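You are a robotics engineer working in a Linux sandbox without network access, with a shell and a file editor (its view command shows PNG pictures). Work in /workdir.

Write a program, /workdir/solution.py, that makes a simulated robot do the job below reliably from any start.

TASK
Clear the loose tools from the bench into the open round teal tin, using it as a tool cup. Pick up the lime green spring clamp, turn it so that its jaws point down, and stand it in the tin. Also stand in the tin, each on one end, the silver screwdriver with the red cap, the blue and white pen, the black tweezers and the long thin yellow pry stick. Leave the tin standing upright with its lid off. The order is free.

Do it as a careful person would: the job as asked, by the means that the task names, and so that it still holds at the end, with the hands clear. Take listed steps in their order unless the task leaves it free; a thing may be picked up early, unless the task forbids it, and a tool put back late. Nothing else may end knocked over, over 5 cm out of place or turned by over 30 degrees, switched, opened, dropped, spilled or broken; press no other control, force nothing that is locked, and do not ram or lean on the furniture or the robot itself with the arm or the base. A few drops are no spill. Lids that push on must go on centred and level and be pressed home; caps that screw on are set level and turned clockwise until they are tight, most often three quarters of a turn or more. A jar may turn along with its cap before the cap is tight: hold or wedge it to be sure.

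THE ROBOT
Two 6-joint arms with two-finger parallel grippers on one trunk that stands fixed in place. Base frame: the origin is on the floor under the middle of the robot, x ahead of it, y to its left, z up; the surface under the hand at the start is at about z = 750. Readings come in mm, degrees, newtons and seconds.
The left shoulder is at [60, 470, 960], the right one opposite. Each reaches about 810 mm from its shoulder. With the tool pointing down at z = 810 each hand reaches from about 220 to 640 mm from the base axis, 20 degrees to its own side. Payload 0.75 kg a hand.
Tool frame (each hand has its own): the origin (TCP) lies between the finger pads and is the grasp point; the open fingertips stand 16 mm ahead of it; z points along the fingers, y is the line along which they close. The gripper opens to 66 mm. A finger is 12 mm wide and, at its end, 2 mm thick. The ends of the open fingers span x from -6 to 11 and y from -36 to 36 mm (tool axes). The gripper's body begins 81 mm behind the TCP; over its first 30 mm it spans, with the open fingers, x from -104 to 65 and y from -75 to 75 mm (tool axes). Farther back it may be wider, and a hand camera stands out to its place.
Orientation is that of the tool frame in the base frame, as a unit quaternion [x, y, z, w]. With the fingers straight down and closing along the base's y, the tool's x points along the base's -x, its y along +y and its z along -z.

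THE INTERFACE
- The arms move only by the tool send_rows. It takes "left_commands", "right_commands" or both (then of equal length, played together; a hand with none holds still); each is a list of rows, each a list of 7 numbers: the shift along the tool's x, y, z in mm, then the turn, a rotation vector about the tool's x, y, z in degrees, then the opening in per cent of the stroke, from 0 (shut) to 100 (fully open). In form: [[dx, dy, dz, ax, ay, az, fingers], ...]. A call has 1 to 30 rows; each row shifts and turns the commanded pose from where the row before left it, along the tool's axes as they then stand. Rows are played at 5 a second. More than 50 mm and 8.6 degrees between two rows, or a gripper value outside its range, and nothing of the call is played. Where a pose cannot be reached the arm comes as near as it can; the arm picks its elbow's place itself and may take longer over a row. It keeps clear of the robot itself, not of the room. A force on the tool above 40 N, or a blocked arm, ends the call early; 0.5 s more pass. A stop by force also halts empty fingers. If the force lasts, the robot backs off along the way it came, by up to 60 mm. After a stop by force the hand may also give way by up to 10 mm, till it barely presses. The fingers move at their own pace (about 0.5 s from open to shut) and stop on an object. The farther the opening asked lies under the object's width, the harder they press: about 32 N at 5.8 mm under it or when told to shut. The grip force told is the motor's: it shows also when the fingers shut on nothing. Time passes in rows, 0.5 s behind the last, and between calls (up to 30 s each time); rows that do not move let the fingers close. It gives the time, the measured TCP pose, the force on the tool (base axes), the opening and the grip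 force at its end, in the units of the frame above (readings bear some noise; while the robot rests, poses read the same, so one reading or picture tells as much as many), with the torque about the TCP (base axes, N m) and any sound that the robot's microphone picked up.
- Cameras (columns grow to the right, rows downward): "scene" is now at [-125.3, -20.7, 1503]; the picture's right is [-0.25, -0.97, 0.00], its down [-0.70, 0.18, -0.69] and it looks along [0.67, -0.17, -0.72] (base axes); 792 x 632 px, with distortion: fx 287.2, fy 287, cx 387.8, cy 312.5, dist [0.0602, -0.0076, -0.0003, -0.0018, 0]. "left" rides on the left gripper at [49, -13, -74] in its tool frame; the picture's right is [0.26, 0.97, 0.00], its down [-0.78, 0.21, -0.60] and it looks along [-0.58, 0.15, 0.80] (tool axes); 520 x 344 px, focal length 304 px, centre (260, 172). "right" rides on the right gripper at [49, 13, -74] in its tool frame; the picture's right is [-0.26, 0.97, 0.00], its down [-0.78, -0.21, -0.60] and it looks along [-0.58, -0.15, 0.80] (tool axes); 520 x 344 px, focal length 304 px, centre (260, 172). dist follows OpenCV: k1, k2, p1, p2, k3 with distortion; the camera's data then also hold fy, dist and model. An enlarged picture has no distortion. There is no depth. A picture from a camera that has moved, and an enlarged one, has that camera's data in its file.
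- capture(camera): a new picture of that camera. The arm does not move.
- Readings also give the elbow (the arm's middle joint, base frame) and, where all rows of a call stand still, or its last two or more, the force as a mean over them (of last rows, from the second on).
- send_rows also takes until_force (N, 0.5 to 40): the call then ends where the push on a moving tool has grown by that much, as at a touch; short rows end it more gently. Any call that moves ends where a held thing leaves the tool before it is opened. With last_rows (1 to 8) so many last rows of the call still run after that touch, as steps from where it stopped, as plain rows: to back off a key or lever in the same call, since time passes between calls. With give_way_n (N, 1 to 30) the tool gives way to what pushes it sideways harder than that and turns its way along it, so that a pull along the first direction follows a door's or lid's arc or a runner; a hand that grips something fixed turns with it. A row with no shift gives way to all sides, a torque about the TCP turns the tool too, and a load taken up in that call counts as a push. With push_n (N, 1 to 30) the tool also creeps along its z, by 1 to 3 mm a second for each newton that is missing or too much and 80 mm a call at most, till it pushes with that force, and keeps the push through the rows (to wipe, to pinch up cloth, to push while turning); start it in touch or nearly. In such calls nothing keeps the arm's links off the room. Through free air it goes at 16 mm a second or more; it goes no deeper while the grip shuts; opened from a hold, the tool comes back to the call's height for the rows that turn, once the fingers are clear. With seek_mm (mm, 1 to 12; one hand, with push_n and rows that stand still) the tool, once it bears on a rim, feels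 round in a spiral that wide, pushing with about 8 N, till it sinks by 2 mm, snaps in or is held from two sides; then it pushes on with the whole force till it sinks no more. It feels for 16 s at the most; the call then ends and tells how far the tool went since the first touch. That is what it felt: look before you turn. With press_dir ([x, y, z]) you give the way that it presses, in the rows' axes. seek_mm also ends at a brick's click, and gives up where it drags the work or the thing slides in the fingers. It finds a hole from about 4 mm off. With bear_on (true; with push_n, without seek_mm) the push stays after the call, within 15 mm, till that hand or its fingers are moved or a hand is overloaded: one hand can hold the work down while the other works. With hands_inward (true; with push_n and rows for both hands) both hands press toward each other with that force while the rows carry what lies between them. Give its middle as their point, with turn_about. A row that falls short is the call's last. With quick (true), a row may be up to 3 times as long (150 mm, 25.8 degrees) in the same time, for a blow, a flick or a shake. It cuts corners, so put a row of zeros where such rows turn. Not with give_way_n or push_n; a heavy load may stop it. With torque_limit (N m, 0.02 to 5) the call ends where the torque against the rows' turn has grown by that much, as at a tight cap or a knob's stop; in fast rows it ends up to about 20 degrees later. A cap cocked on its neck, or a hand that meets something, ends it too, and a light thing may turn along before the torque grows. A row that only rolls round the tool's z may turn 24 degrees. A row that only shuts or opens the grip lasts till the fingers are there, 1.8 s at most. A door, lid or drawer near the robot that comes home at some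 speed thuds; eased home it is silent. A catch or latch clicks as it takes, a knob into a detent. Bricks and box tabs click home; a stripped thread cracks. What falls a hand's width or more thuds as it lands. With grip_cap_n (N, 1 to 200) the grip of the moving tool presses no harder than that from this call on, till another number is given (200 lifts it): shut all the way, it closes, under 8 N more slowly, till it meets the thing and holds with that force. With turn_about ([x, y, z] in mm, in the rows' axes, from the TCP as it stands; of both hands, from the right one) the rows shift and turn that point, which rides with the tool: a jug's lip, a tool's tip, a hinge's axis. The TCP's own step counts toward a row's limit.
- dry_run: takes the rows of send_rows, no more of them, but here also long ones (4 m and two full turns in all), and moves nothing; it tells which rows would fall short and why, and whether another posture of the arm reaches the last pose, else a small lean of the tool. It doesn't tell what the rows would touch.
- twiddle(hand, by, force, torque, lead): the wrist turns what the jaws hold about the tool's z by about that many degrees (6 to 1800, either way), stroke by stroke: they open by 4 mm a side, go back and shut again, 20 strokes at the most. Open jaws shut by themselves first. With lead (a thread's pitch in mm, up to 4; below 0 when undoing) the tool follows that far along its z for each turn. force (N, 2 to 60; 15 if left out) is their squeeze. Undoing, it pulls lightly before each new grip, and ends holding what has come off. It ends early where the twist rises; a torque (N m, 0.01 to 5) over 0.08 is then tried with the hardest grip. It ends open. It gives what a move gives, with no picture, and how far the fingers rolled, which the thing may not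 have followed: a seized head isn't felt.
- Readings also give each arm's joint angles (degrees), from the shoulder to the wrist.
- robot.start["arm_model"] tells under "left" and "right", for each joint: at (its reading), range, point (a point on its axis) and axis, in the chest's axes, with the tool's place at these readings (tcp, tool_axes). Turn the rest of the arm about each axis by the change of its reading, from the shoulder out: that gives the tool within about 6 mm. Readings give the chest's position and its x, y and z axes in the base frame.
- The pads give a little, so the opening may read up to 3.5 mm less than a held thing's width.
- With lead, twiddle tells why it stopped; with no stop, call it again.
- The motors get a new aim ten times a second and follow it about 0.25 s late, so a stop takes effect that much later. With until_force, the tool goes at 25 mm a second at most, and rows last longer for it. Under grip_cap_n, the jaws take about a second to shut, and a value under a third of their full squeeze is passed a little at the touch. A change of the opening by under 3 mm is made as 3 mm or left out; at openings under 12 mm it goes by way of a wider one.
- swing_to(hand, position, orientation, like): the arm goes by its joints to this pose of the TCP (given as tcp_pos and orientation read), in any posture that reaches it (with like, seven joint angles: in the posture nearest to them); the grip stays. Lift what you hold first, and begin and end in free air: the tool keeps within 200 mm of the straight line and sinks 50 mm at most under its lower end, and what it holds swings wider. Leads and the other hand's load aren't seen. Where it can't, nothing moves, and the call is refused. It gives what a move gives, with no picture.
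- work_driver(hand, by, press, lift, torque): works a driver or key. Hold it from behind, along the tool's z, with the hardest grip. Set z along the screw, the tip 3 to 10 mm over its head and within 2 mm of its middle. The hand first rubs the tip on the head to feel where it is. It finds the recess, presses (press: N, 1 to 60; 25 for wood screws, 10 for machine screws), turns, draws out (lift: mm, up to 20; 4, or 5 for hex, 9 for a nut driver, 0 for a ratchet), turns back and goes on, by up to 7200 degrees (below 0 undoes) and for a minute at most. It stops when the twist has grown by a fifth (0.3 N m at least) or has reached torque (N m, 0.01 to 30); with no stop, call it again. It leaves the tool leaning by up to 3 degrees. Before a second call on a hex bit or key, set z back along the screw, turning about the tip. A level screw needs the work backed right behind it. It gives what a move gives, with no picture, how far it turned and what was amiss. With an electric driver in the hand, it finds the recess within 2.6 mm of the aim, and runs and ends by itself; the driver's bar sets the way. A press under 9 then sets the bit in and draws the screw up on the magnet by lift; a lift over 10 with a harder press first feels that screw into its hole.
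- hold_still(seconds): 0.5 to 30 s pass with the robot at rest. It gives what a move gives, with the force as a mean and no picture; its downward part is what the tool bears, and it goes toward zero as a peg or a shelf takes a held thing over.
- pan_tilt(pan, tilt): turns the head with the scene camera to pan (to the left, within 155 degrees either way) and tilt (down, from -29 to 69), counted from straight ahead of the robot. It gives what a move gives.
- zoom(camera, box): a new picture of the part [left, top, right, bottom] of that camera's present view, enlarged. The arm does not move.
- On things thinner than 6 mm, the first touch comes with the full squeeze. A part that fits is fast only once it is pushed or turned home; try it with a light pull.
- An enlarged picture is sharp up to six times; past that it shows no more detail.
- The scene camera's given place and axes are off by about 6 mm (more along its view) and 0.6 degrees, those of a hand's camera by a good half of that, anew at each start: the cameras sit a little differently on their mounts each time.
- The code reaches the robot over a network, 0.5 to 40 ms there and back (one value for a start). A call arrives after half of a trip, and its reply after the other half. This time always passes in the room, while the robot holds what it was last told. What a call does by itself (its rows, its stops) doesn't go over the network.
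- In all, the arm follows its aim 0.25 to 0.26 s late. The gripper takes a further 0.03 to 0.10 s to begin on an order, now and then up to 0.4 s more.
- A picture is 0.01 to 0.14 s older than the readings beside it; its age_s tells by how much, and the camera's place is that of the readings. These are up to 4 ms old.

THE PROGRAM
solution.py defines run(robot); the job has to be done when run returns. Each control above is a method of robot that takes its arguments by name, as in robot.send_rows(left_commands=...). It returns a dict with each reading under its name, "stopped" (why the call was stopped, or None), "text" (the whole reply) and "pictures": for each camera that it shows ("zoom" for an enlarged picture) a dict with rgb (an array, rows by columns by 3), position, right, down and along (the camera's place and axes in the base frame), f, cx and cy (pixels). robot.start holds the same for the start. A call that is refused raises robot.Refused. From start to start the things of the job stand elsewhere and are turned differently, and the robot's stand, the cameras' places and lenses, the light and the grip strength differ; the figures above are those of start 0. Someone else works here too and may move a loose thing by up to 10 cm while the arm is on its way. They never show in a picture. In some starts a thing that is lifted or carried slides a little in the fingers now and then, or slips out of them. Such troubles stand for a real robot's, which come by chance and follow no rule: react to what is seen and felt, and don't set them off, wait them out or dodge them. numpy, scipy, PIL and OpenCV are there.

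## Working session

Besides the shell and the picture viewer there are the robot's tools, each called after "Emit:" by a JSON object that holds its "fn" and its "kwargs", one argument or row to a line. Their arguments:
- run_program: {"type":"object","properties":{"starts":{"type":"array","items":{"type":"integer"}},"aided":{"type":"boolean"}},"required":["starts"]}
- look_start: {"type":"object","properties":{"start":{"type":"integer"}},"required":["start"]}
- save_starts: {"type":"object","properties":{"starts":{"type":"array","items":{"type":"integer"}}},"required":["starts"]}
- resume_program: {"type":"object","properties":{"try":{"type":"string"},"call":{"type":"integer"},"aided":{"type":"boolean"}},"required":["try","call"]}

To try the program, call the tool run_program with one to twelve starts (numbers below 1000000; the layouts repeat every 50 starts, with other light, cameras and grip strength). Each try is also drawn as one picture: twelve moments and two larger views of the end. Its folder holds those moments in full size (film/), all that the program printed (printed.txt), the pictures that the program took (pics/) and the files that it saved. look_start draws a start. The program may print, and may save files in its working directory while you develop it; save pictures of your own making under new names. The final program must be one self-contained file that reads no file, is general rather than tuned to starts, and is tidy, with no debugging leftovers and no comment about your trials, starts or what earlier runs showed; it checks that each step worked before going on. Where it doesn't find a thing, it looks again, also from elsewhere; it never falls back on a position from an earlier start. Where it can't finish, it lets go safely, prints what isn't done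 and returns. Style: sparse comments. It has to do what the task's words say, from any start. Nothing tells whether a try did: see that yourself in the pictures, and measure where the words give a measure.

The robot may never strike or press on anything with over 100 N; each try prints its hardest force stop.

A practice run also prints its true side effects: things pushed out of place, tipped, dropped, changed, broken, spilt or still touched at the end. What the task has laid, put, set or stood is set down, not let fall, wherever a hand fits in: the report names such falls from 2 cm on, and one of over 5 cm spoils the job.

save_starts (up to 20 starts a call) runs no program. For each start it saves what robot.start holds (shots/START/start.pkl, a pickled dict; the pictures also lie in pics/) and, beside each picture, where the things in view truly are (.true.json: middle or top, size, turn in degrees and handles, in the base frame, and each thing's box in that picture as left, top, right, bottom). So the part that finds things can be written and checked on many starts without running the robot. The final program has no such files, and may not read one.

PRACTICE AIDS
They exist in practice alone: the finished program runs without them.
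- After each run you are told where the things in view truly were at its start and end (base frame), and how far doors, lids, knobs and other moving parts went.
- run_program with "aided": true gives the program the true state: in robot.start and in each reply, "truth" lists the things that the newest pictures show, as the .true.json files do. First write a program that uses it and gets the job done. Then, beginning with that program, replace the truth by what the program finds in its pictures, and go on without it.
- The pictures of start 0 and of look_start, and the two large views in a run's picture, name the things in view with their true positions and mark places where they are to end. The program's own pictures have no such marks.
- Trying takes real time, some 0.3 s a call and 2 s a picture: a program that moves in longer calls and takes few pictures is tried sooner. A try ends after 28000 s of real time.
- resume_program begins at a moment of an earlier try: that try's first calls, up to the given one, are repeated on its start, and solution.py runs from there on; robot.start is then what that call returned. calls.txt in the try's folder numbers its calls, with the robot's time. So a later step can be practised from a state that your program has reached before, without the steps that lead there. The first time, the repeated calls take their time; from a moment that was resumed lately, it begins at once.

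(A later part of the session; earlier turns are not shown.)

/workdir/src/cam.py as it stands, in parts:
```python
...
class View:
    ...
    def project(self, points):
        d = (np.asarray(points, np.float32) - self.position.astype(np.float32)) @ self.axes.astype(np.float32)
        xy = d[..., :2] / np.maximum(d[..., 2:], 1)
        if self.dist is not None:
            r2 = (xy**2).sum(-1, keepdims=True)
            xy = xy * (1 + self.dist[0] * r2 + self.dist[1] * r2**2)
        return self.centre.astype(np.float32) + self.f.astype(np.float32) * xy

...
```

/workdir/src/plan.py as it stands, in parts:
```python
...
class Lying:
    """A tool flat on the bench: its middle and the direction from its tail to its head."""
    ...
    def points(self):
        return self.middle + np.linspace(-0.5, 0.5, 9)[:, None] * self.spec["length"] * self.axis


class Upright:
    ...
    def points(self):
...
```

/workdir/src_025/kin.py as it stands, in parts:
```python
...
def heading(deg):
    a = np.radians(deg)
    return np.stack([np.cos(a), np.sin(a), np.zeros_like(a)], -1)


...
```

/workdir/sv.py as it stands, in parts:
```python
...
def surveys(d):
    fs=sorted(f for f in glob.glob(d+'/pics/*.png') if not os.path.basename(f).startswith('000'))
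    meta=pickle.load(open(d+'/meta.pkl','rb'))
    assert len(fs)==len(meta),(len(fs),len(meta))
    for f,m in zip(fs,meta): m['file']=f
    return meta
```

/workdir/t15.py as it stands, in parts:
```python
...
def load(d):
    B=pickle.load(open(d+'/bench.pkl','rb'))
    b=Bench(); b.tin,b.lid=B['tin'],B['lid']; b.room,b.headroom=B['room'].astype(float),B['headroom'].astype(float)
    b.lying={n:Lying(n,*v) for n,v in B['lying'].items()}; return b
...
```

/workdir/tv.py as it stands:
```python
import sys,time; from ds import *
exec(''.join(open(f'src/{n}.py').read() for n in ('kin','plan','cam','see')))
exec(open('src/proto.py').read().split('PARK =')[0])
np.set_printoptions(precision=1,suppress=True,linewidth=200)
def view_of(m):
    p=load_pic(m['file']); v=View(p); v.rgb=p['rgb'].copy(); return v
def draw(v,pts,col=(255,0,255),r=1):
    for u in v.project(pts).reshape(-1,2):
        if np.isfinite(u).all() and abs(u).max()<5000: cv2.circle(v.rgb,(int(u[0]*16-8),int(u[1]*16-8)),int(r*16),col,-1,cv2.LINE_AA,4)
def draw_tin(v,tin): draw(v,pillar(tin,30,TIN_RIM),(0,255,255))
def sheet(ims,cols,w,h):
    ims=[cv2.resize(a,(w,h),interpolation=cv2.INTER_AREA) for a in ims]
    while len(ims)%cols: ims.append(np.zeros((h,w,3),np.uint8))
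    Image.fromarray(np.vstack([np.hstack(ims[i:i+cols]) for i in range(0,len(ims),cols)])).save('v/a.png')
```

```bash
cd /workdir && cat src/see.py; cat t15.py t22.py ev.py ok.py
```

```text
# ---------------------------------------------------------------- seeing

KNOT_CELLS = 8

# Stretches of each tool from its tail to its head: where the stretch ends, its colour, and there
# how far its two arms lie from the middle, their half width and their half height.
SHAPES = {
    "clamp": [(0, "lime", 15, 2.2, 5), (46, "lime", 4.3, 4, 5), (77, "lime", 2.7, 2.7, 5)],
    "open clamp": [(0, "lime", 4.2, 2.2, 5), (46, "lime", 4.5, 4, 5), (77, "lime", 9.7, 2.7, 5)],
    "screwdriver": [(0, "red", 0, 5.5, 5.5), (10, "red", 0, 5.5, 5.5), (10.1, "grey", 0, 3, 3), (45, "grey", 0, 3, 3),
                    (49, "grey", 0, 4.5, 4.5), (94, "grey", 0, 4.5, 4.5), (103, "grey", 0, 2, 2),
                    (103.1, "black", 0, 1, 1), (128, "black", 0, 1, 1)],
    "pen": [(0, "blue", 0, 3, 3), (4, "blue", 0, 5.5, 5.5), (38, "blue", 0, 5.5, 5.5), (97, "grey", 0, 4.7, 4.7),
            (126, "blue", 0, 4.7, 4.7), (136, "blue", 0, 1, 1)],
    "tweezers": [(0, "black", 0, 1, 3.5), (16, "black", 0.8, 0.8, 4), (62, "black", 3.6, 0.8, 4.5), (112, "black", 4.4, 0.6, 1.2)],
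    "stick": [(0, "yellow", 0, 2.5, 2.5), (114, "yellow", 0, 2.5, 2.5), (124, "yellow", 0, 0.8, 0.8)],
}


def outline(shape, step):
    """Stations along a shape, with one more beyond each end."""
    ends, colours, *sizes = zip(*SHAPES[shape])
    count = round(ends[-1] / step)
    along = np.concatenate([[-2], (np.arange(count) + 0.5) * ends[-1] / count, [ends[-1] + 2]])
    part = np.clip(np.searchsorted(ends, along), 0, len(ends) - 1)
    return along, np.array(colours)[part], *(np.interp(along, ends, size) for size in sizes)


def standing_out(view, shape, tail, axis, across, step, tin, on_wood):
    """For each pose and station: how well the tool stands out from both its sides, and whether that is in view."""
    along, colours, spread, half_width, half_height = outline(shape, step)
    middle = (tail[:, None] + along[:, None] * axis[:, None]).astype(np.float32)
    sight = view.position - (tail + along.mean() * axis)
    sideways = unit(np.cross(axis, sight))
    facing = (sideways * across).sum(-1, keepdims=True)
    flat, edgewise = np.abs(facing), np.sqrt(np.maximum(1 - facing**2, 0))
    half = np.where(spread > 0, half_width * flat + half_height * edgewise, np.hypot(half_width * flat, half_height * edgewise))
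    uv = view.project(middle)
    wide = view.project(middle + sideways[:, None]) - uv
    arm = view.project(middle + spread[:, None] * (np.sign(facing) * across)[:, None]) - uv if spread.any() else 0
    inner = arm + np.maximum(half - spread * flat, 0)[..., None] / 2 * wide
    outer = arm + (half + 1 + 0.3 * step)[..., None] * wide
    probes = uv + np.stack([inner, -inner, outer, -outer])
    a, b, left, right = view.colour_at(probes, colours)
    value = np.clip((a + b) / 2 - np.maximum(left, right), -0.2, 1)
    if view.change is not None:
        a, b, left, right = lookup(view.change, probes[..., 0] - 0.5, probes[..., 1] - 0.5)
        fresh = np.minimum(*(np.abs((a + b) / 2 - side).sum(-1) for side in (left, right))) - np.abs(left - right).sum(-1) / 4
        value = 0.4 * value + 0.6 * np.clip(fresh / 0.7, 0, 1)
    if on_wood:
        value *= view.colour_at(uv + np.stack([outer + 2 * wide, -outer - 2 * wide]), "wood").mean(0)**2
    seen = view.seen_at(uv) * np.where(colours == "red", 2.5, 1)
    if tin is not None:
        seen *= over_rim(view, middle, tin) * np.linalg.norm(np.cross(axis, unit(sight)), axis=-1, keepdims=True)
    return value, seen


def over_rim(view, points, tin):
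    """Whether the camera sees points that are in or above the tin."""
    sight = view.position - points
    back = (TIN_RIM - points[..., 2]) / sight[..., 2]
    mouth = np.hypot(points[..., 0] + back * sight[..., 0] - tin[0], points[..., 1] + back * sight[..., 1] - tin[1])
    return np.where(back > 0, ramp(mouth, TIN_BORE, TIN_BORE - 2), 1)


def match(views, shape, poses, step, tin=None, on_wood=False):
    """About 0.8 where the views show the whole tool plainly, and below 0 where it is missing."""
    values = []
    for view in views:
        value, seen = standing_out(view, shape, *poses, step, tin, on_wood)
        beyond = (seen * np.maximum(value, 0))[:, [0, -1]].sum(1)
        values.append(((seen * (value - 0.15))[:, 1:-1].sum(1) - beyond) / (value.shape[1] - 2))
    return (np.mean(values, 0) + np.min(values, 0)) / 2


def clamp_match(views, tin):
    """A measure of how well a clamp in the tin explains the lime there; its arms hide too much for outlines."""
    along, _, spread, _, _ = (a[1:-1] for a in outline("clamp", 5.0))
    patches = []
    for view in views:
        zone = np.zeros_like(view.clear)
        cv2.fillConvexPoly(zone, cv2.convexHull(view.project(pillar(tin, 46, TIN_RIM + 24)).astype(np.int32)), 1)
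        v, u = np.nonzero(view.pixels_of("lime") * zone > 0.5)
        patches.append((np.c_[u, v] + 0.5)[RANDOM.permutation(len(u))[:60]])

    def measure(tail, axis, across):
        arms = tail[:, None, None] + along[:, None] * axis[:, None, None] + np.outer([-1, 1], spread)[..., None] * across[:, None, None]
        total = 0
        for view, pixels in zip(views, patches):
            uv = view.project(arms)
            seen = view.seen_at(uv) * over_rim(view, arms, tin)
            total = total + (seen * (view.colour_at(uv, "lime") - 0.8)).mean((1, 2))
            if len(pixels):
                first, span = uv[:, :, None, 0], uv[:, :, None, -1] - uv[:, :, None, 0]
                part = np.clip(((pixels - first) * span).sum(-1) / ((span**2).sum(-1) + 1), 0, 1)
                apart = np.linalg.norm(pixels - first - part[..., None] * span, axis=-1).min(1)
                apart *= np.linalg.norm(view.position - tin) / view.f[0]
                total = total + (1 / (1 + (apart / 7)**2)).mean(1)
        return total / len(views)

    return measure


def climb(score, seeds, spread, climbers=16, rounds=14, brood=30):
    """The best parameters found by random steps from the best seeds. Score takes them and a coarseness."""
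    values = np.concatenate([score(part, 7.0) for part in np.array_split(seeds, len(seeds) // 4000 + 1)])
    best = []
    for _ in range(min(climbers, len(seeds))):
        best.append(seeds[values.argmax()])
        values[(np.abs(seeds - best[-1]) <= spread).all(1)] = -np.inf
    best = np.array(best)
    for i in range(rounds):
        keep = max(2, round(climbers * 0.87**i))
        best = best[:keep]
        steps = RANDOM.standard_t(3, (len(best), brood * climbers // keep, len(spread))) * spread * 0.8**i
        steps *= RANDOM.random(steps.shape) < 0.7
        steps[:, 0] = 0
        tried = best[:, None] + steps
        values = score(tried.reshape(-1, len(spread)), 5.0 if i < rounds / 3 else 2.5).reshape(len(best), -1)
        best = tried[np.arange(len(best)), values.argmax(1)][np.argsort(-values.max(1))]
    return best[0], values.max()


def spots_of(view, colour, z, count):
    """Random places on the level z at which the picture shows thin things of a colour."""
    image = view.pixels_of(colour)
    if colour == "black":
        image = ramp(cv2.morphologyEx(image, cv2.MORPH_TOPHAT, np.ones((25, 25))), 0.4, 0.9)
    v, u = np.nonzero(image * view.clear > 0.5)
    chosen = RANDOM.permutation(len(u))[:count]
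    return view.on_level(np.c_[u[chosen], v[chosen]] + 0.5, z)


def lying_poses(name, params):
    axis = heading(params[:, 2])
    middle = np.c_[params[:, :2], np.full(len(params), BENCH + TOOLS[name]["height"] / 2)]
    return middle - axis * TOOLS[name]["length"] / 2, axis, np.cross(UP, axis)


def lying_near(views, tool, off, askew, on_wood=False):
    """The tool as seen near where it is thought to lie, and how well it matches."""
    thought, doubt = np.array([*tool.middle[:2], bearing(tool.axis)]), np.array([off, off, askew])

    def score(params, step):
        value = match(views, tool.name, lying_poses(tool.name, params), step, on_wood=on_wood)
        return value - 0.01 * (((params - thought) / doubt)**2).sum(1)

    found, value = climb(score, thought + 1.4 * doubt * RANDOM.normal(size=(3000, 3)), np.array([2.5, 2.5, 2.5]), 8)
    return Lying(tool.name, found, heading(found[2])), value


def lying_anywhere(view, name, allowed):
    """The best match for a tool among the allowed places, and how good it is."""
    length = TOOLS[name]["length"]
    key = SHAPES[name][0][1]
    spots = spots_of(view, key, BENCH + 4, 60000)
    spots = spots[allowed(spots)]
    if not len(spots):
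        return None, -1.0
    cells = np.unique(np.round(spots[:, :2] / 6), axis=0, return_index=True)[1]
    spots = spots[RANDOM.choice(cells, 16000)]
    angles = RANDOM.uniform(0, 360, len(spots))
    ends, colours = zip(*[part[:2] for part in SHAPES[name]])
    keyed = [s for s in range(1, length) if colours[np.searchsorted(ends, s)] == key]
    middles = spots + (length / 2 - RANDOM.choice(keyed, len(spots)))[:, None] * heading(angles)

    def score(params, step):
        return match([view], name, lying_poses(name, params), step, on_wood=True) - ~allowed(params)

    found, _ = climb(score, np.c_[middles[:, :2], angles], np.array([4.0, 4.0, 3.0]))
    tools = [lying_near([view], Lying(name, found, end * heading(found[2])), 5, 2, True) for end in (1, -1)]
    return max(tools, key=lambda pair: pair[1])


def upright_poses(name, end, foot, rise, across):
    across = unit(across - (across * rise).sum(-1, keepdims=True) * rise)
    return (foot + TOOLS[name]["length"] * rise, -rise, across) if end > 0 else (foot, rise, across)


def held_near(views, tool, reach, tin, off, askew):
    """The tool, held at reach above its foot, as seen near where it is thought to hang, and how well it matches."""
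    shape = "open clamp" if tool.name == "clamp" else tool.name
    doubt = np.array([off, off, 0.7 * off, *[reach * np.radians(askew)] * 2])

    def pose(params):
        rise = unit(reach * tool.rise + params[:, 3:] @ np.eye(2, 3))
        return tool.foot + params[:, :3] + reach * (tool.rise - rise), rise

    def score(params, step):
        poses = upright_poses(tool.name, tool.end, *pose(params), tool.across)
        return match(views, shape, poses, step, tin) - 0.02 * np.log1p((params / doubt)**2 / 2).sum(1)

    found, value = climb(score, doubt * RANDOM.standard_t(5, (16000, 5)), np.full(5, 3.0), rounds=16, brood=40)
    foot, rise = pose(found[None])
    return Upright(tool.name, tool.end, foot[0], rise[0], tool.across), value


def standing_near(views, tool, tin, off):
    """A tool in the tin as seen, its foot thought to be within about off of where it was, and how well it matches."""
    room = TIN_BORE - min(tool.spec["half_width"], 4)
    mouth = tool.foot + tool.rise * (TIN_RIM - tool.foot[2]) / tool.rise[2]
    thought = np.array([*(tool.foot - tin)[:2], tool.foot[2] - TIN_FLOOR, *(mouth - tin)[:2], bearing(tool.across) / 6])

    def pose(params):
        foot = np.append(tin[:2], TIN_FLOOR) + params[:, :3]
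        return foot, unit(np.append(tin[:2], TIN_RIM) + params[:, 3:5] @ np.eye(2, 3) - foot), heading(6 * params[:, 5])

    def score(params, step):
        radii = np.stack([np.hypot(params[:, 0], params[:, 1]), np.hypot(params[:, 3], params[:, 4])])
        cost = 0.01 * np.maximum(0, radii - room).sum(0) + 0.002 * np.abs(params[:, 2]) + 0.01 * np.maximum(0, -3 - params[:, 2])
        cost += 0.015 * np.log1p(((params - thought)[:, :2]**2).sum(1) / off**2) + 0.1 * np.maximum(0, params[:, 2] - 45)
        poses = upright_poses(tool.name, tool.end, *pose(params))
        return (lime(*poses) if lime else match(views, tool.name, poses, step, tin)) - cost

    lime = clamp_match(views, tin) if tool.name == "clamp" else None
    count = 6000
    near = thought + RANDOM.normal(size=(count // 3, 6)) * 3
    mouths = heading(RANDOM.uniform(0, 360, count)) * room * RANDOM.random((count, 1))**0.3
    far = np.c_[thought[:2] + RANDOM.normal(size=(count, 2)) * off, RANDOM.exponential(4, count), mouths[:, :2], RANDOM.uniform(0, 30, count)]
    found, value = climb(score, np.concatenate([near, far]), np.full(6, 2.5), rounds=16, brood=40)
    foot, rise, across = pose(found[None])
    return Upright(tool.name, tool.end, foot[0], rise[0], upright_poses(tool.name, 1, foot, rise, across)[2][0]), value


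def tin_match(view, centres, step, turns=None):
    """How well the picture shows an open tin at each of the places, the camera being turned by turns."""
    gap = 0.6 + 0.35 * step
    toward = bearing(view.position - centres)[:, None]
    ring = heading(toward + np.linspace(0, 360, round(120 / step), endpoint=False))
    far = heading(toward + np.linspace(95, 265, round(60 / step)))
    wall = heading(toward + np.repeat([-85, 85], round(24 / step)))
    base = heading(toward + np.linspace(-60, 60, round(24 / step)))
    levels = np.tile(np.linspace(BENCH + 8, TIN_RIM - 2, round(24 / step)), 2)[:, None]

    def read(colour, ways, radius, z):
        points = centres[:, None] + radius * ways + (z - BENCH) * UP
        if turns is not None:
            points = view.position + (points - view.position) @ turns
        uv = view.project(points)
        return view.colour_at(uv, colour), view.seen_at(uv)

    def edge(colour, ways, radius, z, contrast):
        (inside, seen), (outside, _) = (read(colour, ways, radius + way * gap, z) for way in (-1, 1))
        return (np.clip((inside - outside) / contrast, -0.3, 1) * seen).mean(1)

    rim = np.clip((read("black", ring, TIN_BORE - gap - 0.5, TIN_RIM)[0] - read("black", ring, TIN_BORE + 1, TIN_RIM)[0]) / 0.5, -0.3, 1)
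    teal = read("teal", ring, TIN_BORE - 4, TIN_RIM)[0].mean(1)
    sides = 0.8 * edge("dull", far, TIN_RADIUS, TIN_RIM, 0.9) + 0.5 * edge("dull", wall, TIN_RADIUS, levels, 0.6)
    bodiless = ramp(read("black", base, TIN_RADIUS, BENCH + 28)[0], 0.7, 0.3).mean(1)
    return (sides + 0.7 * edge("dull", base, TIN_RADIUS, BENCH, 0.4) + 1.5 * rim.mean(1) + 0.5 * teal - 1.5 * bodiless) / 4


def tin_near(views, seeds):
    """The tin's place, sought from the seeds, and how well it matches."""
    def score(xy, step):
        return np.mean([tin_match(view, xy @ np.eye(2, 3) + BENCH * UP, step) for view in views], 0)

    if not len(seeds):
        return None, -1.0
    seeds = seeds[RANDOM.integers(len(seeds), size=5000), :2] + RANDOM.normal(size=(5000, 2)) * 6
    found, value = climb(score, seeds, np.full(2, 3.0), 8, 12, 16)
    return np.append(found, BENCH), value


def find_lid(view):
    """The lid's place and how well it matches: a teal disc with wood around it."""
    ring = heading(np.arange(0, 360, 15.0))

    def score(xy, step):
        def share(colour, radius):
            uv = view.project((xy @ np.eye(2, 3) + LID_TOP * UP)[:, None] + radius * ring)
            return (view.colour_at(uv, colour) * view.seen_at(uv)).mean(1)

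        return (share("teal", 15) + share("teal", LID_RADIUS - 2) - share("teal", LID_RADIUS + 3) + share("wood", 46)) / 3

    spots = spots_of(view, "teal", LID_TOP, 4000)
    if not len(spots):
        return None, -1.0
    found, value = climb(score, spots[:, :2], np.full(2, 3.0), 8, 10, 16)
    return np.append(found, BENCH), value


def hide_tin(bench, view):
    view.hide(pillar(bench.tin, TIN_RADIUS + 3, TIN_RIM), 1)
    for tool in bench.standing.values():
        view.hide(box_corners(tool.points()[:, None], 7).reshape(-1, 3), 1)


def draw_charts(bench, view):
    """Whatever is not wood, nor a thing of the job, may be equipment as tall as the picture allows."""
    hide_tin(bench, view)
    if bench.lid is not None:
        view.hide(pillar(bench.lid, LID_RADIUS + 3, LID_TOP), 2)
    for tool in bench.lying.values():
        view.hide(np.concatenate([pillar(end, tool.spec["half_width"], BENCH + 10) for end in tool.points()[::8]]), 1)
    cells = CHART_CORNER + CHART_CELL * np.stack(np.indices(CHART_SIZE), -1)
    u, v = np.moveaxis(view.project(cells) - 0.5, -1, 0)
    bare, warmth = view.pixels_of("wood"), view.logs[..., 0] - view.logs[..., 2]
    usual = np.median(lookup(warmth, u[..., 0], v[..., 0])[lookup(bare, u[..., 0], v[..., 0]) > 0.5])
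    bare = ndimage.median_filter(np.maximum(bare * (warmth < usual + 0.2), 1 - view.clear), 3)
    wood = lookup(ndimage.grey_opening(bare, 5), u, v, cv2.BORDER_CONSTANT) > 0.5
    patches, _ = ndimage.label(ndimage.binary_erosion(wood[..., 0], iterations=7))
    wide = np.isin(patches, 1 + np.flatnonzero(np.bincount(patches.ravel())[1:] > 150))
    spots, _ = ndimage.label(~wood[..., 0], np.ones((3, 3)))
    wood[np.bincount(spots.ravel())[spots] <= KNOT_CELLS] = True
    top = ndimage.binary_dilation(wide, iterations=13, mask=wood[..., 0])
    behind_edge = np.cumsum(top, 0) > 3
    solid = np.logical_and.accumulate(~wood, 2) & behind_edge[..., None] & (cells[..., 2] <= BENCH + EQUIPMENT_HEIGHT)
    bench.room = CHART_CELL * ndimage.distance_transform_edt(top)
    bench.headroom = CHART_CELL * (ndimage.distance_transform_edt(~solid) - ndimage.distance_transform_edt(solid) + solid - 0.5)


def align_on_tin(view, tin):
    """Corrects the camera of a view so that it sees the tin where that stands; returns how well it matches."""
    look = unit(np.append(tin[:2], TIN_RIM) - view.position)
    side = unit(np.cross(look, UP))
    frame = np.array([side, np.cross(look, side), look])
    doubt = np.array([6.0, 6.0, 4.0, 4.0, 12.0])

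    # The turn of the camera about its three axes, and its place: round the tin in height, and along its view.
    def camera(params):
        orbit = spin(params[:, 3:4] * side)
        shift = (orbit @ look) * (params[:, 4:] - distance) + distance * look
        return orbit @ spin(params[:, :3] * [1, 1, 2] @ frame), shift

    def score(params, step):
        turns, shift = camera(params)
        return tin_match(view, tin - shift, step, turns) - 0.01 * ((params / doubt)**2).sum(1)

    distance = np.linalg.norm(np.append(tin[:2], TIN_RIM) - view.position)
    seeds = RANDOM.normal(size=(8000, 5)) * doubt * [1, 1, 0.3, 0.5, 0.5]
    found, value = climb(score, seeds, np.array([0.5, 0.5, 1.0, 2.0, 5.0]), 8, 16, 40)
    turns, shift = camera(found[None])
    view.axes, view.position = turns[0] @ view.axes, view.position + shift[0]
    return value
from sv import *
import pickle,glob
def load(d):
    B=pickle.load(open(d+'/bench.pkl','rb'))
    b=Bench(); b.tin,b.lid=B['tin'],B['lid']; b.room,b.headroom=B['room'].astype(float),B['headroom'].astype(float)
    b.lying={n:Lying(n,*v) for n,v in B['lying'].items()}; return b
if __name__=='__main__':
  b=load('runs/024_start64')
  for m in (0,1,1,2,3):
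    c,g,s=best_relay(b,b.lying['clamp'],misses=m); print(m,round(c,1),g.hand,g.end,g.tilt,g.roll,g.skew,g.opening,s.middle,bearing(s.axis))
from t15 import *
for d in sorted(glob.glob('runs/02[145]_start*')):
    M=surveys(d); b=load(d)
    i=max(k for k,m in enumerate(M) if any(f['tag']=='survey' for f in m.get('fits',[])))
    j=max(k for k in range(i+1) if M[k]['file'].endswith('scene.png'))
    f=[f for f in M[i]['fits'] if f['tag']=='survey'][0]; b.tin=f['tin']; b.standing={}
    for m in M:
        for g in m.get('fits',[]):
            if g['tag']=='standing': t=g['tool']; b.standing[t['name']]=Upright(t['name'],t['end'],t['foot'],t['rise'],t['across'])
    free = ndimage.maximum_filter(b.room, 13) > 20; out={}
    for m in M[j+1:i+1]:
        if not m['file'].endswith('zoom.png'): continue
        v=view_of(m); hide_tin(b,v)
        for n in ['tweezers']:
            t,val=lying_anywhere(v,n,lambda p: chart_value(free,p))
            if val>out.get(n,(0.15,))[0]: out[n]=(val,t.middle[:2].round())
    out['true']=(max(lying_anywhere(view_of(m),'tweezers',lambda p: chart_value(free,p))[1] for m in M[1:3]),'')
    print(d[5:],i-j,' '.join('%s %.2f %s'%(n[:3],*v) for n,v in out.items()),flush=True)
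"""Anomalies in the logs of tries."""
import sys,re,glob
for d in sys.argv[1:]:
    L=open(d+'/log.txt').read().splitlines(); out=[]; cur=''
    for l in L:
        w=l.split()
        if len(w)<2: continue
        if w[1]=='PICK': cur=w[2][:3]+w[3][0].upper(); out.append(cur)
        elif w[1]=='RELAY': out.append('relay')
        elif w[1]=='SETBACK': out.append('<<%s:%s>>'%(w[0],' '.join(w[2:])))
        elif w[1]=='STOP': out.append('<<%s:STOP %s>>'%(w[0],' '.join(w[6:16])))
        elif w[1]=='NOT': z=float(w[-1].strip(']')); out.append('<%s:notin %s>'%(w[0],'%.0f'%z if z>-500 else 'unseen'))
        elif w[1]=='DOWN': out.append('z%.0f'%float(w[-1].strip(']')))
        elif w[1]=='tight': out.append('<%s:tight %s>'%(w[0],' '.join(w[3:])))
        elif w[1]=='felt' and w[2]=='False' and not (cur[:3]=='cla' and float(l.split(']')[0].split()[-1])<-50): out.append('<%s:nofeel>'%w[0])
        elif w[1]=='held' and float(w[2])<(0.2 if cur[:3]=="scr" else 0.3): out.append('<%s:held %s>'%(w[0],w[2]))
        elif w[1]=='near' and float(w[2])<0.25: out.append('<%s:near %s>'%(w[0],w[2]))
        elif w[1]=='align' and float(w[2])<0.5: out.append('<%s:align %s>'%(w[0],w[2]))
        elif w[1]=='in' and float(w[3])<(0.7 if w[2]=='clamp' else 0.08): out.append('<%s:%s %s>'%(w[0],w[2][:3],w[3]))
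        elif w[1]=='RESYNC': out.append('<%s:resync>'%w[0])
        elif w[1]=='END': out.append(w[2])
        elif w[1].startswith('Traceback'): out.append('<<TRACEBACK>>')
    print(d.split('/')[-1],' '.join(out))
"""End state of aided tries: lowest point, top and offset of each tool; close-ups in v/a.png"""
from sv import *
N=['lime spring clamp','black tweezers','yellow pry stick','red capped screwdriver','blue pen']; ims=[]
for d in sys.argv[1:]:
    M=surveys(d); T={}
    for m in M:
        for t in m['truth']:
            if t.get('centre') and 'foot_top_z' in t: T[t['name']]=t
    if T: print(d[5:],' '.join('%s %.0f-%.0f'%(n.split()[-1][:3],*(np.array(T[n]['foot_top_z'])-750)) for n in N if n in T))
    i=max(k for k,m in enumerate(M) if any(f['tag']=='standing' for f in m.get('fits',[])))
    for m in M[i-1:i+1]:
        v=view_of(m); f=[f for f in M[i]['fits'] if f['tag']=='standing'][0]
        v.position,v.axes=f['cam'][0 if m is M[i-1] else 1]
        c=v.project(f['tin']+[0,0,70]); r=95*v.f[0]/np.linalg.norm(v.position-f['tin'])
        A=np.array([[160/r,0,160-160/r*c[0]],[0,160/r,160-160/r*c[1]]]); a=cv2.warpAffine((255*(v.rgb/255.)**0.7).astype(np.uint8),A,(320,320),flags=cv2.INTER_CUBIC)
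        if v.axes[2,1]>0: a=a[::-1,::-1].copy()
        cv2.putText(a,d.split('start')[1],(5,25),0,0.8,(255,255,0),2); ims.append(a)
sheet(ims,min(6,len(ims)),320,320)
```

```bash
cd /workdir && awk '$1>=176 && $1<=200' runs/029_start30/trace.txt; awk '$1>=165 && $1<=215' runs/029_start30/log.txt; echo; awk '$1>=275 && $1<=298' runs/029_start33/trace.txt;  awk '$1>=260 && $1<=310' runs/029_start33/log.txt; echo; awk '$1>=18 && $1<=36' runs/028_start64/trace.txt
```

```text
176 l travel<pick    p [371.9 290.3 818.5] cmd-p [0.9 -1.7 -5.5] F [-9.8 7.3 4.0] w 65.6/66 g 0 q [ 40  20 115 -24  52 -60]
178 l line<pick      p [375.9 298.9 791.4] cmd-p [-3.7 3.9 -8.0] F [2.2 -2.5 5.6] w 25.7/26 g 0 q [ 39  24 116 -26  47 -59]
179 l line<pick      p [374.4 300.7 781.6] cmd-p [-3.7 3.3 -7.1] F [2.6 -3.3 5.3] w 25.7/26 g 0 q [ 39  25 117 -26  46 -58]
181 l line<feel      p [374.6 301.3 779.7] cmd-p [-4.3 3.3 -7.0] F [1.4 -2.8 5.2] w 25.7/26 g 0 q [ 38  25 117 -26  46 -58]
182 l feel<pick      p [374.3 301.7 777.4] cmd-p [-3.4 2.1 -6.7] F [1.2 -1.6 6.6] w 25.7/26 g 0 q [ 38  26 117 -27  45 -57]
183 l feel<pick      p [373.3 302.5 773.5] cmd-p [-1.6 0.3 -4.8] F [-3.7 2.7 5.4] w 25.7/26 g 0 q [ 38  26 117 -27  45 -57]
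184 l feel<pick      p [372.7 302.9 770.7] cmd-p [0.3 -1.5 -4.0] F [-8.5 7.5 5.0] w 25.7/26 g 0 q [ 38  27 117 -27  45 -57]
185 l feel<pick      p [375.1 301.1 769.2] cmd-p [-0.6 -1.2 -4.5] F [-8.9 7.1 6.0] w 25.7/26 g 0 q [ 38  27 116 -27  45 -57]
186 l feel<pick      p [375.7 300.5 768.0] cmd-p [-0.7 -1.4 -5.3] F [-10.0 7.6 7.2] w 25.8/26 g 1 q [ 38  28 116 -27  45 -57]
187 l feel<pick      p [376.0 300.4 768.0] cmd-p [-0.9 -1.8 -7.3] F [-12.3 10.1 12.8] w 26.4/26 g 3 q [ 38  28 116 -27  45 -57]
188 l grip<pick      p [375.9 300.4 768.0] cmd-p [-0.8 -1.8 -4.3] F [-11.7 10.2 5.9] w 26.2/26 g 2 q [ 39  28 116 -27  45 -57]
189 l grip<pick      p [377.8 299.0 768.3] cmd-p [-2.7 -0.4 -4.6] F [-6.8 6.1 3.3] w 14.1/14 g 0 q [ 38  28 116 -27  45 -57]
190 l line<feel      p [377.9 298.9 768.2] cmd-p [-2.8 -0.2 -6.5] F [-6.2 6.0 8.1] w 14.3/14 g 0 q [ 38  28 115 -27  45 -57]
191 l feel<pick      p [378.2 298.8 768.1] cmd-p [-3.9 0.1 -8.4] F [-6.5 2.9 13.3] w 14.6/14 g 2 q [ 39  28 115 -27  45 -57]
192 l feel<pick      p [378.3 298.9 767.9] cmd-p [-5.0 0.3 -10.2] F [-2.6 0.0 17.1] w 15.1/14 g 3 q [ 38  28 115 -27  45 -57]
193 l grip<pick      p [378.3 299.0 767.9] cmd-p [-5.0 0.2 -7.2] F [-2.8 0.5 16.0] w 15.0/14 g 2 q [ 39  28 116 -27  45 -57]
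194 l grip<pick      p [376.9 298.6 767.9] cmd-p [-3.6 0.6 -7.2] F [-3.2 2.6 -3.3] w 5.4/0 g 0 q [ 39  28 116 -27  45 -57]
195 l grip<pick      p [376.4 299.4 768.1] cmd-p [0.5 -0.8 -0.2] F [-2.4 1.5 -0.3] w 3.6/0 g 33 q [ 39  28 116 -27  45 -57]
196 l line<pick      p [373.9 302.2 818.2] cmd-p [5.9 -5.8 9.6] F [-0.3 1.1 -9.3] w 3.6/0 g 33 q [ 38  20 116 -24  52 -61]
197 l travel<stand   p [473.1 170.8 995.1] cmd-p [1.2 0.8 -7.7] F [2.9 -0.5 4.5] w 3.6/0 g 34 q [  19   13  111   90   47 -106]
199 r travel<watch   p [453.4 -44.3 932.6] cmd-p [0.1 7.6 8.5] F [-18.5 -16.6 -4.1] w 65.6/66 g 0 q [ 42  39  58  17  71 -42]
170   align 0.80 tin 0.68 [486.7 84.8] [0.5 -1.4 0.9] [-0.8 -3.2 1.6]
170     in clamp 0.96 [3.7 -2.2 3.4] lean 17@88
170     in tweezers 0.22 [-21.2 7.9 14.5] lean 41@-47
175 SURVEY t=203 tin 0.67, tin 0.68, lid 0.38, lid 0.96, cla -0.13, twe 0.14, sti -0.00, scr 0.41, pen 0.82, cla -1.00, twe 0.20, sti 0.83, scr 0.81, pen 0.16 tin [486.7 87.5 750.0] pen[376.7 -35.9 65.0] sti[395.1 337.3 63.4] scr[396.9 125.6 92.7]
175 PICK stick left [1.0 107.0 19.0 0.0 0.0 0.2] aside 0 fix [-1.3 2.2]
177   near 0.38 [2.7 9.8] 0.43
180   near 0.41 [1.2 -0.3] 0.36
187   felt True [1.6 -0.3 -13.6] astray [-0.1 1.0] force [-12.3 10.1 12.8]
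192   felt True [0.5 -0.1 -0.4] astray [2.2 -0.5] force [-2.6 0.0 17.1]
194 TEXT stops so far: 1, the hardest at 40 N
194 TEXT stopped in row 1 (left hand): the force on the tool passed its limit at 40 N (the readings are from after the stop); the commanded pose is now the measured one
194 STOP stopped in row 1 (left hand): the force on the tool passed its limit at 40 N (the readings are from after the stop); the commanded pose is now the measured one
196   lifted 3.60 grip z 1.83
200   align 0.81 tin 0.68 [487.0 87.7] [0.5 -0.7 0.2] [-0.4 -1.5 2.9]
200     in clamp 0.98 [3.4 -3.0 3.0] lean 19@84
200     in tweezers 0.25 [-21.8 9.9 10.6] lean 41@-47
200   way [2.5 -20.0] lean 20@45 az -65
203   held 0.68 [6.2 14.0 -7.3] 2.8 deg tin 0.73
203   way [2.5 -20.0] lean 20@45 az -64
207   held 0.73 [-5.4 -0.8 0.6] 1.1 deg tin 0.73

276 l line<feel      p [306.8 265.3 778.4] cmd-p [-1.8 2.2 -5.3] F [-1.0 0.3 6.3] w 37.4/38 g 0 q [ 22  18 141  80  30  41]
277 l feel<pick      p [306.7 266.0 776.3] cmd-p [-1.4 0.7 -5.2] F [-1.9 0.9 7.3] w 37.4/38 g 0 q [ 22  19 141  82  30  40]
278 l feel<pick      p [307.0 265.8 774.6] cmd-p [-1.4 -0.3 -5.5] F [-3.0 3.5 6.1] w 37.4/38 g 0 q [ 22  19 141  82  30  40]
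279 l feel<pick      p [306.3 265.7 772.7] cmd-p [-0.6 -1.2 -5.6] F [-5.1 4.3 7.9] w 37.4/38 g 0 q [ 22  19 141  83  30  39]
280 l feel<pick      p [305.7 265.2 770.1] cmd-p [0.5 -1.7 -5.0] F [-7.7 5.1 7.9] w 37.4/38 g 0 q [ 22  20 141  83  30  38]
281 l feel<pick      p [307.0 264.3 768.6] cmd-p [-0.1 -1.6 -5.5] F [-7.6 4.5 7.5] w 37.4/38 g 0 q [ 22  20 140  84  30  38]
282 l feel<pick      p [307.7 263.7 766.6] cmd-p [-0.6 -1.4 -5.5] F [-6.8 4.3 6.7] w 37.4/38 g 0 q [ 22  21 140  84  29  37]
283 l feel<pick      p [308.0 263.3 764.0] cmd-p [-1.1 -1.1 -4.9] F [-5.1 4.4 7.3] w 37.4/38 g 0 q [ 22  22 140  85  29  36]
284 l feel<pick      p [307.9 263.4 762.7] cmd-p [-1.3 -1.1 -5.6] F [-6.4 6.4 12.0] w 37.4/38 g 0 q [ 22  22 140  86  29  35]
285 l feel<pick      p [308.7 263.1 762.7] cmd-p [-2.3 -0.7 -7.6] F [-6.6 9.8 17.9] w 36.7/38 g 0 q [ 22  22 140  87  29  34]
286 l grip<pick      p [308.5 263.2 762.6] cmd-p [-2.1 -0.8 -4.5] F [-5.0 2.8 8.1] w 37.1/38 g 0 q [ 22  22 140  87  29  35]
287 l grip<pick      p [304.3 262.7 762.9] cmd-p [2.1 -0.3 -4.8] F [-8.9 4.1 11.3] w 19.8/18 g 6 q [ 22  22 140  85  30  36]
288 l line<feel      p [305.8 262.1 763.0] cmd-p [-1.7 1.2 -7.6] F [-2.4 3.4 13.2] w 18.7/18 g 2 q [ 22  22 140  86  30  35]
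289 l feel<pick      p [306.2 262.1 762.9] cmd-p [-1.4 1.9 -9.5] F [-8.8 8.1 22.4] w 19.4/18 g 4 q [ 22  22 140  86  30  34]
290 l feel<pick      p [306.7 261.9 763.0] cmd-p [-1.4 2.7 -11.6] F [-9.7 8.3 29.1] w 20.2/18 g 6 q [ 22  22 140  87  30  34]
291 l grip<pick      p [306.5 261.9 762.9] cmd-p [-1.2 2.7 -8.5] F [-7.4 7.5 22.5] w 19.8/18 g 4 q [ 22  22 140  87  30  33]
292 l grip<pick      p [305.1 261.6 762.8] cmd-p [0.2 3.0 -8.4] F [1.6 -0.5 -3.4] w 15.8/0 g 0 q [ 22  22 140  87  30  33]
293 l grip<pick      p [303.5 261.2 763.0] cmd-p [1.6 0.4 -0.2] F [-1.1 0.6 -0.4] w 9.7/0 g 33 q [ 22  22 141  87  30  33]
294 l line<pick      p [301.6 262.7 811.1] cmd-p [5.5 -3.7 8.5] F [0.4 -1.3 -9.5] w 9.7/0 g 33 q [ 22  11 141  68  32  54]
295 l travel<stand   p [428.9 225.3 1021.5] cmd-p [2.0 1.5 13.1] F [-0.7 -2.5 -8.2] w 9.7/0 g 32 q [ 15   1 113  61  53 -82]
297 r travel<watch   p [398.5 19.0 939.2] cmd-p [2.1 5.8 -2.4] F [-16.1 -18.6 -2.0] w 65.9/66 g 0 q [ 50  39  56  16  68 -34]
265   align 0.77 tin 0.69 [441.2 146.6] [0.3 -1.7 -1.2] [-0.7 -2.0 6.3]
265     in clamp 0.89 [-7.2 -1.0 4.1] lean 17@-46
265     in tweezers 0.35 [-16.4 5.9 1.0] lean 31@-14
265     in stick 0.43 [-18.9 12.5 0.9] lean 30@-16
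270 SURVEY t=311 tin 0.13, tin 0.71, lid 0.40, lid 0.96, cla -1.00, twe 0.16, sti -0.00, scr -1.00, pen 0.69, cla -1.00, twe 0.12, sti -1.00, scr 0.82, pen 0.06 tin [440.5 146.7 750.0] pen[365.4 -100.6 -8.4] scr[332.3 197.7 -75.2]
270 PICK screwdriver left [1.0 121.0 33.0 0.0 -12.0 1.5] aside 0 fix [-2.5 -5.4]
272   near 0.58 [-8.1 1.9] 0.95
275   near 0.44 [-0.8 -1.9] -0.14
285   felt True [1.2 -1.7 -18.1] astray [1.4 -0.4] force [-6.6 9.8 17.9]
290   felt True [2.4 -0.8 0.1] astray [-0.6 -1.6] force [-9.7 8.3 29.1]
292 TEXT stops so far: 1, the hardest at 47 N
292 TEXT stopped in row 1 (left hand): the force on the tool passed its limit at 47 N (the readings are from after the stop); the commanded pose is now the measured one
292 STOP stopped in row 1 (left hand): the force on the tool passed its limit at 47 N (the readings are from after the stop); the commanded pose is now the measured one
294   lifted 9.70 grip z -2.32
298   align 0.78 tin 0.70 [441.1 146.9] [0.5 -2.0 -1.2] [-1.0 -3.0 4.9]
298     in clamp 0.90 [-2.7 -2.9 3.0] lean 13@-58
298     in tweezers 0.36 [-17.3 5.7 1.7] lean 32@-13
298     in stick 0.43 [-19.3 12.9 1.5] lean 30@-16
298   way [-2.5 17.5] lean 10@-15 az -74
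301   held 0.28 [11.5 -10.3 -1.6] 6.7 deg tin 0.73
301   way [-2.5 17.5] lean 10@-15 az -77
305   held 0.47 [1.4 0.9 0.3] 0.8 deg tin 0.72

 18 r line<pick      p [596.9 -79.0 779.7] cmd-p [4.1 10.4 34.6] F [4.5 2.3 -7.9] w 26.1/26 g 0 q [ 31  60  52  27  42 109]
 19 r line<pick      p [599.6 -75.0 784.3] cmd-p [4.0 10.6 34.0] F [9.9 4.2 -6.2] w 26.1/26 g 0 q [ 31  60  51  27  42 109]
 21 r line<pick      p [600.5 -83.1 788.7] cmd-p [1.7 6.6 31.4] F [23.2 14.2 -9.1] w 26.1/26 g 0 q [ 30  59  52  28  43 107]
 22 r line<pick      p [598.2 -85.2 775.8] cmd-p [-4.9 6.8 -2.1] F [3.3 0.5 8.2] w 26.1/26 g 1 q [ 30  60  52  29  42 107]
 24 r line<feel      p [598.3 -85.3 775.7] cmd-p [-4.8 6.2 -4.4] F [-0.6 -2.0 10.0] w 26.1/26 g 0 q [ 30  60  52  29  42 107]
 25 r feel<pick      p [600.3 -84.5 775.7] cmd-p [-6.1 8.5 -6.4] F [-25.0 -18.1 13.5] w 26.7/26 g 2 q [ 30  61  52  28  42 107]
 26 r feel<pick      p [601.8 -83.4 775.5] cmd-p [-7.9 10.0 -8.2] F [-24.6 -18.4 14.3] w 26.4/26 g 2 q [ 30  61  51  28  43 108]
 27 r feel<pick      p [601.9 -83.3 775.4] cmd-p [-8.9 11.2 -10.1] F [-15.2 -14.8 16.4] w 26.4/26 g 2 q [ 30  61  51  28  43 108]
 28 r feel<pick      p [602.4 -82.9 775.8] cmd-p [-10.3 10.8 -12.5] F [-3.7 -8.9 19.2] w 26.7/26 g 2 q [ 30  61  51  28  42 108]
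 29 r grip<pick      p [602.3 -82.8 775.7] cmd-p [-10.2 10.7 -9.4] F [6.7 -2.4 14.4] w 26.4/26 g 2 q [ 30  61  51  28  42 108]
 30 r grip<pick      p [601.0 -81.7 774.5] cmd-p [-8.9 9.6 -8.2] F [-3.4 -1.6 -0.8] w 14.5/14 g 0 q [ 30  61  51  28  42 108]
 31 r grip<pick      p [601.0 -81.7 774.6] cmd-p [0.0 0.0 -0.1] F [-3.2 -1.9 0.9] w 14.5/14 g 0 q [ 30  61  51  28  42 108]
 32 r line<feel      p [601.3 -80.7 774.4] cmd-p [-2.0 -1.5 -9.9] F [-16.0 -8.3 5.6] w 14.5/14 g 0 q [ 30  61  51  28  42 107]
 33 r feel<pick      p [601.3 -80.7 774.3] cmd-p [-2.7 -0.5 -11.8] F [-17.8 -9.6 7.3] w 14.5/14 g 1 q [ 30  61  51  28  42 107]
 34 r feel<pick      p [602.2 -80.1 774.4] cmd-p [-4.3 -0.1 -13.9] F [4.2 0.3 7.5] w 14.5/14 g 0 q [ 30  61  51  29  42 107]
 35 r feel<pick      p [602.3 -80.1 774.3] cmd-p [-5.5 0.6 -15.8] F [-11.7 -9.5 10.9] w 14.5/14 g 0 q [ 30  61  51  29  41 107]
 36 r grip<pick      p [602.4 -80.1 774.3] cmd-p [-5.6 0.6 -12.8] F [-10.9 -8.4 8.0] w 14.5/14 g 0 q [ 30  61  51  29  41 107]
```

```bash
cd /workdir && cat sv.py; grep -n "SURVEY" runs/029_start31/log.txt | cut -c1-330; ls runs/029_start31/pics | grep png | tail -30
```

```text
from tv import *
import glob,pickle,os
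def surveys(d):
    fs=sorted(f for f in glob.glob(d+'/pics/*.png') if not os.path.basename(f).startswith('000'))
    meta=pickle.load(open(d+'/meta.pkl','rb'))
    assert len(fs)==len(meta),(len(fs),len(meta))
    for f,m in zip(fs,meta): m['file']=f
    return meta
1:  6 SURVEY t=8 tin 0.73, tin 0.87, lid 0.36, lid 0.97, cla 0.84, twe 0.18, sti -0.00, scr 0.19, pen 0.84, cla 0.85, twe 0.81, sti 0.84, scr 0.76, pen 0.14 tin [562.5 107.3 750.0] cla[407.6 20.5 -172.9] pen[457.7 -108.4 -141.7] twe[499.1 239.1 8.5] sti[408.7 416.5 116.2] scr[388.8 157.0 76.2]
13: 37 SURVEY t=51 tin 0.73, tin 0.87, lid 0.36, lid 0.97, cla 0.81, twe 0.21, sti -0.00, scr 0.19, pen 0.84, cla 0.81, twe 0.81, sti 0.84, scr 0.76, pen 0.14 tin [562.5 107.4 750.0] cla[440.4 57.1 -89.5] pen[457.8 -108.5 -141.6] twe[499.1 238.9 8.4] sti[408.8 416.4 116.2] scr[388.9 156.9 76.2]
30:102 SURVEY t=125 tin 0.56, tin 0.69, lid 0.36, lid 0.97, cla -0.14, twe 0.18, sti -0.00, scr 0.19, pen 0.84, cla -1.00, twe 0.80, sti 0.84, scr 0.77, pen 0.14 tin [562.2 107.7 750.0] pen[457.7 -107.8 -141.9] twe[498.4 239.5 8.3] sti[408.4 417.1 116.2] scr[388.4 157.4 76.1]
48:193 SURVEY t=241 tin 0.53, tin 0.67, lid 0.37, lid 0.97, cla -0.10, twe 0.46, sti -0.00, scr 0.18, pen 0.84, cla -1.00, twe 0.26, sti 0.84, scr 0.77, pen 0.12, twe 0.28, twe 0.36, twe 0.26, twe 0.16, twe 0.22, twe 0.13, twe 0.42, twe 0.36, twe 0.05 tin [561.1 105.7 750.0] twe[741.2 71.9 92.0] pen[455.4 -109.8 -141.7] sti[407.
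51:213 SURVEY t=272 tin 0.53, tin 0.67, lid 0.37, lid 0.97, cla -0.11, twe 0.35, sti -0.00, scr 0.18, pen 0.84, cla -1.00, twe 0.35, sti 0.84, scr 0.77, pen 0.12, twe 0.28, twe 0.36, twe 0.26, twe 0.15, twe 0.21, twe 0.16, twe 0.41, twe 0.35, twe 0.05 tin [560.5 105.7 750.0] pen[455.4 -109.8 -141.7] sti[406.9 414.8 116.4] scr[38
69:305 SURVEY t=378 tin 0.51, tin 0.63, lid 0.36, lid 0.97, cla -0.13, twe 0.51, sti -0.00, scr 0.20, pen 0.84, cla -1.00, twe 0.49, sti -0.00, scr 0.77, pen 0.12, twe 0.27, twe 0.51, twe 0.10, twe 0.16, twe 0.10, twe 0.16, twe 0.45, twe 0.39, twe 0.05 tin [560.9 104.4 750.0] twe[741.2 70.3 -90.2] pen[455.4 -110.9 -141.8] scr[38
71:325 SURVEY t=409 tin 0.51, tin 0.63, lid 0.37, lid 0.97, cla -0.11, twe 0.51, sti -0.00, scr 0.19, pen 0.84, cla -1.00, twe 0.49, sti -0.00, scr 0.77, pen 0.12, twe 0.28, twe 0.51, twe 0.10, twe 0.14, twe 0.10, twe 0.14, twe 0.44, twe 0.39, twe 0.05 tin [560.9 104.4 750.0] twe[741.0 70.8 -90.1] pen[455.4 -110.9 -141.8] scr[38
73:345 SURVEY t=442 tin 0.51, tin 0.63, lid 0.37, lid 0.97, cla -0.13, twe 0.51, sti -0.00, scr 0.20, pen 0.84, cla -1.00, twe 0.49, sti -0.00, scr 0.77, pen 0.12, twe 0.27, twe 0.51, twe 0.10, twe 0.16, twe 0.10, twe 0.17, twe 0.44, twe 0.40, twe 0.05 tin [560.9 104.4 750.0] twe[741.0 70.8 -90.1] pen[455.4 -110.9 -141.8] scr[38
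93:434 SURVEY t=551 tin 0.51, tin 0.63, lid 0.36, lid 0.97, cla -0.13, twe 0.54, sti -0.00, scr -1.00, pen 0.84, cla -1.00, twe 0.53, sti -0.00, scr 0.04, pen 0.13, twe 0.28, twe 0.53, twe 0.10, twe 0.11, twe 0.10, twe 0.15, twe 0.44, twe 0.17, twe 0.05 tin [559.3 103.5 750.0] twe[740.5 72.7 93.9] pen[454.7 -111.9 -141.8]
103:481 SURVEY t=617 tin 0.51, tin 0.63, lid 0.37, lid 0.97, cla -0.00, twe 0.55, sti -0.00, scr -1.00, pen 0.81, cla -1.00, twe 0.53, sti -0.00, scr 0.04, pen 0.12, twe 0.28, twe 0.54, twe 0.10, twe 0.14, twe 0.10, twe 0.17, twe 0.44, twe 0.17, twe 0.05 tin [559.5 103.2 750.0] twe[740.4 69.7 92.4] pen[415.2 -97.4 -74.1]
125:553 SURVEY t=699 tin 0.48, tin 0.56, lid 0.36, lid 0.97, cla -0.12, twe 0.55, sti -0.00, scr -1.00, pen -1.00, cla -1.00, twe 0.56, sti -0.00, scr 0.06, pen 0.12 tin [560.1 102.5 750.0] twe[739.8 72.9 92.2]
127:556 SURVEY t=699 tin 0.48, tin 0.56, lid 0.37, lid 0.97, cla -0.12, twe 0.55, sti -0.00, scr -1.00, pen -1.00, cla -1.00, twe 0.56, sti -0.00, scr 0.03, pen 0.13 tin [560.1 102.6 750.0] twe[739.8 72.9 92.2]
129:559 SURVEY t=699 tin 0.48, tin 0.56, lid 0.36, lid 0.97, cla -0.12, twe 0.55, sti -0.00, scr -1.00, pen -1.00, cla -1.00, twe 0.56, sti -0.00, scr 0.03, pen 0.12 tin [560.1 102.5 750.0] twe[739.7 72.9 91.3]
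131:562 SURVEY t=699 tin 0.48, tin 0.56, lid 0.37, lid 0.97, cla -0.13, twe 0.55, sti -0.00, scr -1.00, pen -1.00, cla -1.00, twe 0.56, sti -0.00, scr 0.03, pen 0.12 tin [560.1 102.6 750.0] twe[740.2 73.0 92.6]
508_zoom.png
509_zoom.png
510_zoom.png
511_zoom.png
513_right.png
516_right.png
519_left.png
522_left.png
526_left.png
529_left.png
546_zoom.png
548_right.png
550_zoom.png
551_right.png
555_zoom.png
556_right.png
591_zoom.png
592_right.png
596_scene.png
597_zoom.png
598_zoom.png
599_scene.png
600_zoom.png
601_zoom.png
602_scene.png
603_zoom.png
604_zoom.png
605_scene.png
606_zoom.png
607_zoom.png
```

```bash
cd /workdir && cat tv.py | head -40; cat > t24.py <<'E'
from t15 import *
d='runs/029_start31'; M=surveys(d); b=load(d); ims=[]
for m in (M[1],M[-2]):
    v=view_of(m); a=v.rgb.copy()
    t=Lying('tweezers',[740,72],heading(92.))
    for p in v.project(t.points()[[0,-1]]): cv2.circle(a,tuple(p.astype(int)),6,(255,0,0),2)
    ims.append(a)
sheet(ims,2,792,632)
E
python t24.py
```

```text
import sys,time; from ds import *
exec(''.join(open(f'src/{n}.py').read() for n in ('kin','plan','cam','see')))
exec(open('src/proto.py').read().split('PARK =')[0])
np.set_printoptions(precision=1,suppress=True,linewidth=200)
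def view_of(m):
    p=load_pic(m['file']); v=View(p); v.rgb=p['rgb'].copy(); return v
def draw(v,pts,col=(255,0,255),r=1):
    for u in v.project(pts).reshape(-1,2):
        if np.isfinite(u).all() and abs(u).max()<5000: cv2.circle(v.rgb,(int(u[0]*16-8),int(u[1]*16-8)),int(r*16),col,-1,cv2.LINE_AA,4)
def draw_tin(v,tin): draw(v,pillar(tin,30,TIN_RIM),(0,255,255))
def sheet(ims,cols,w,h):
    ims=[cv2.resize(a,(w,h),interpolation=cv2.INTER_AREA) for a in ims]
    while len(ims)%cols: ims.append(np.zeros((h,w,3),np.uint8))
    Image.fromarray(np.vstack([np.hstack(ims[i:i+cols]) for i in range(0,len(ims),cols)])).save('v/a.png')
```

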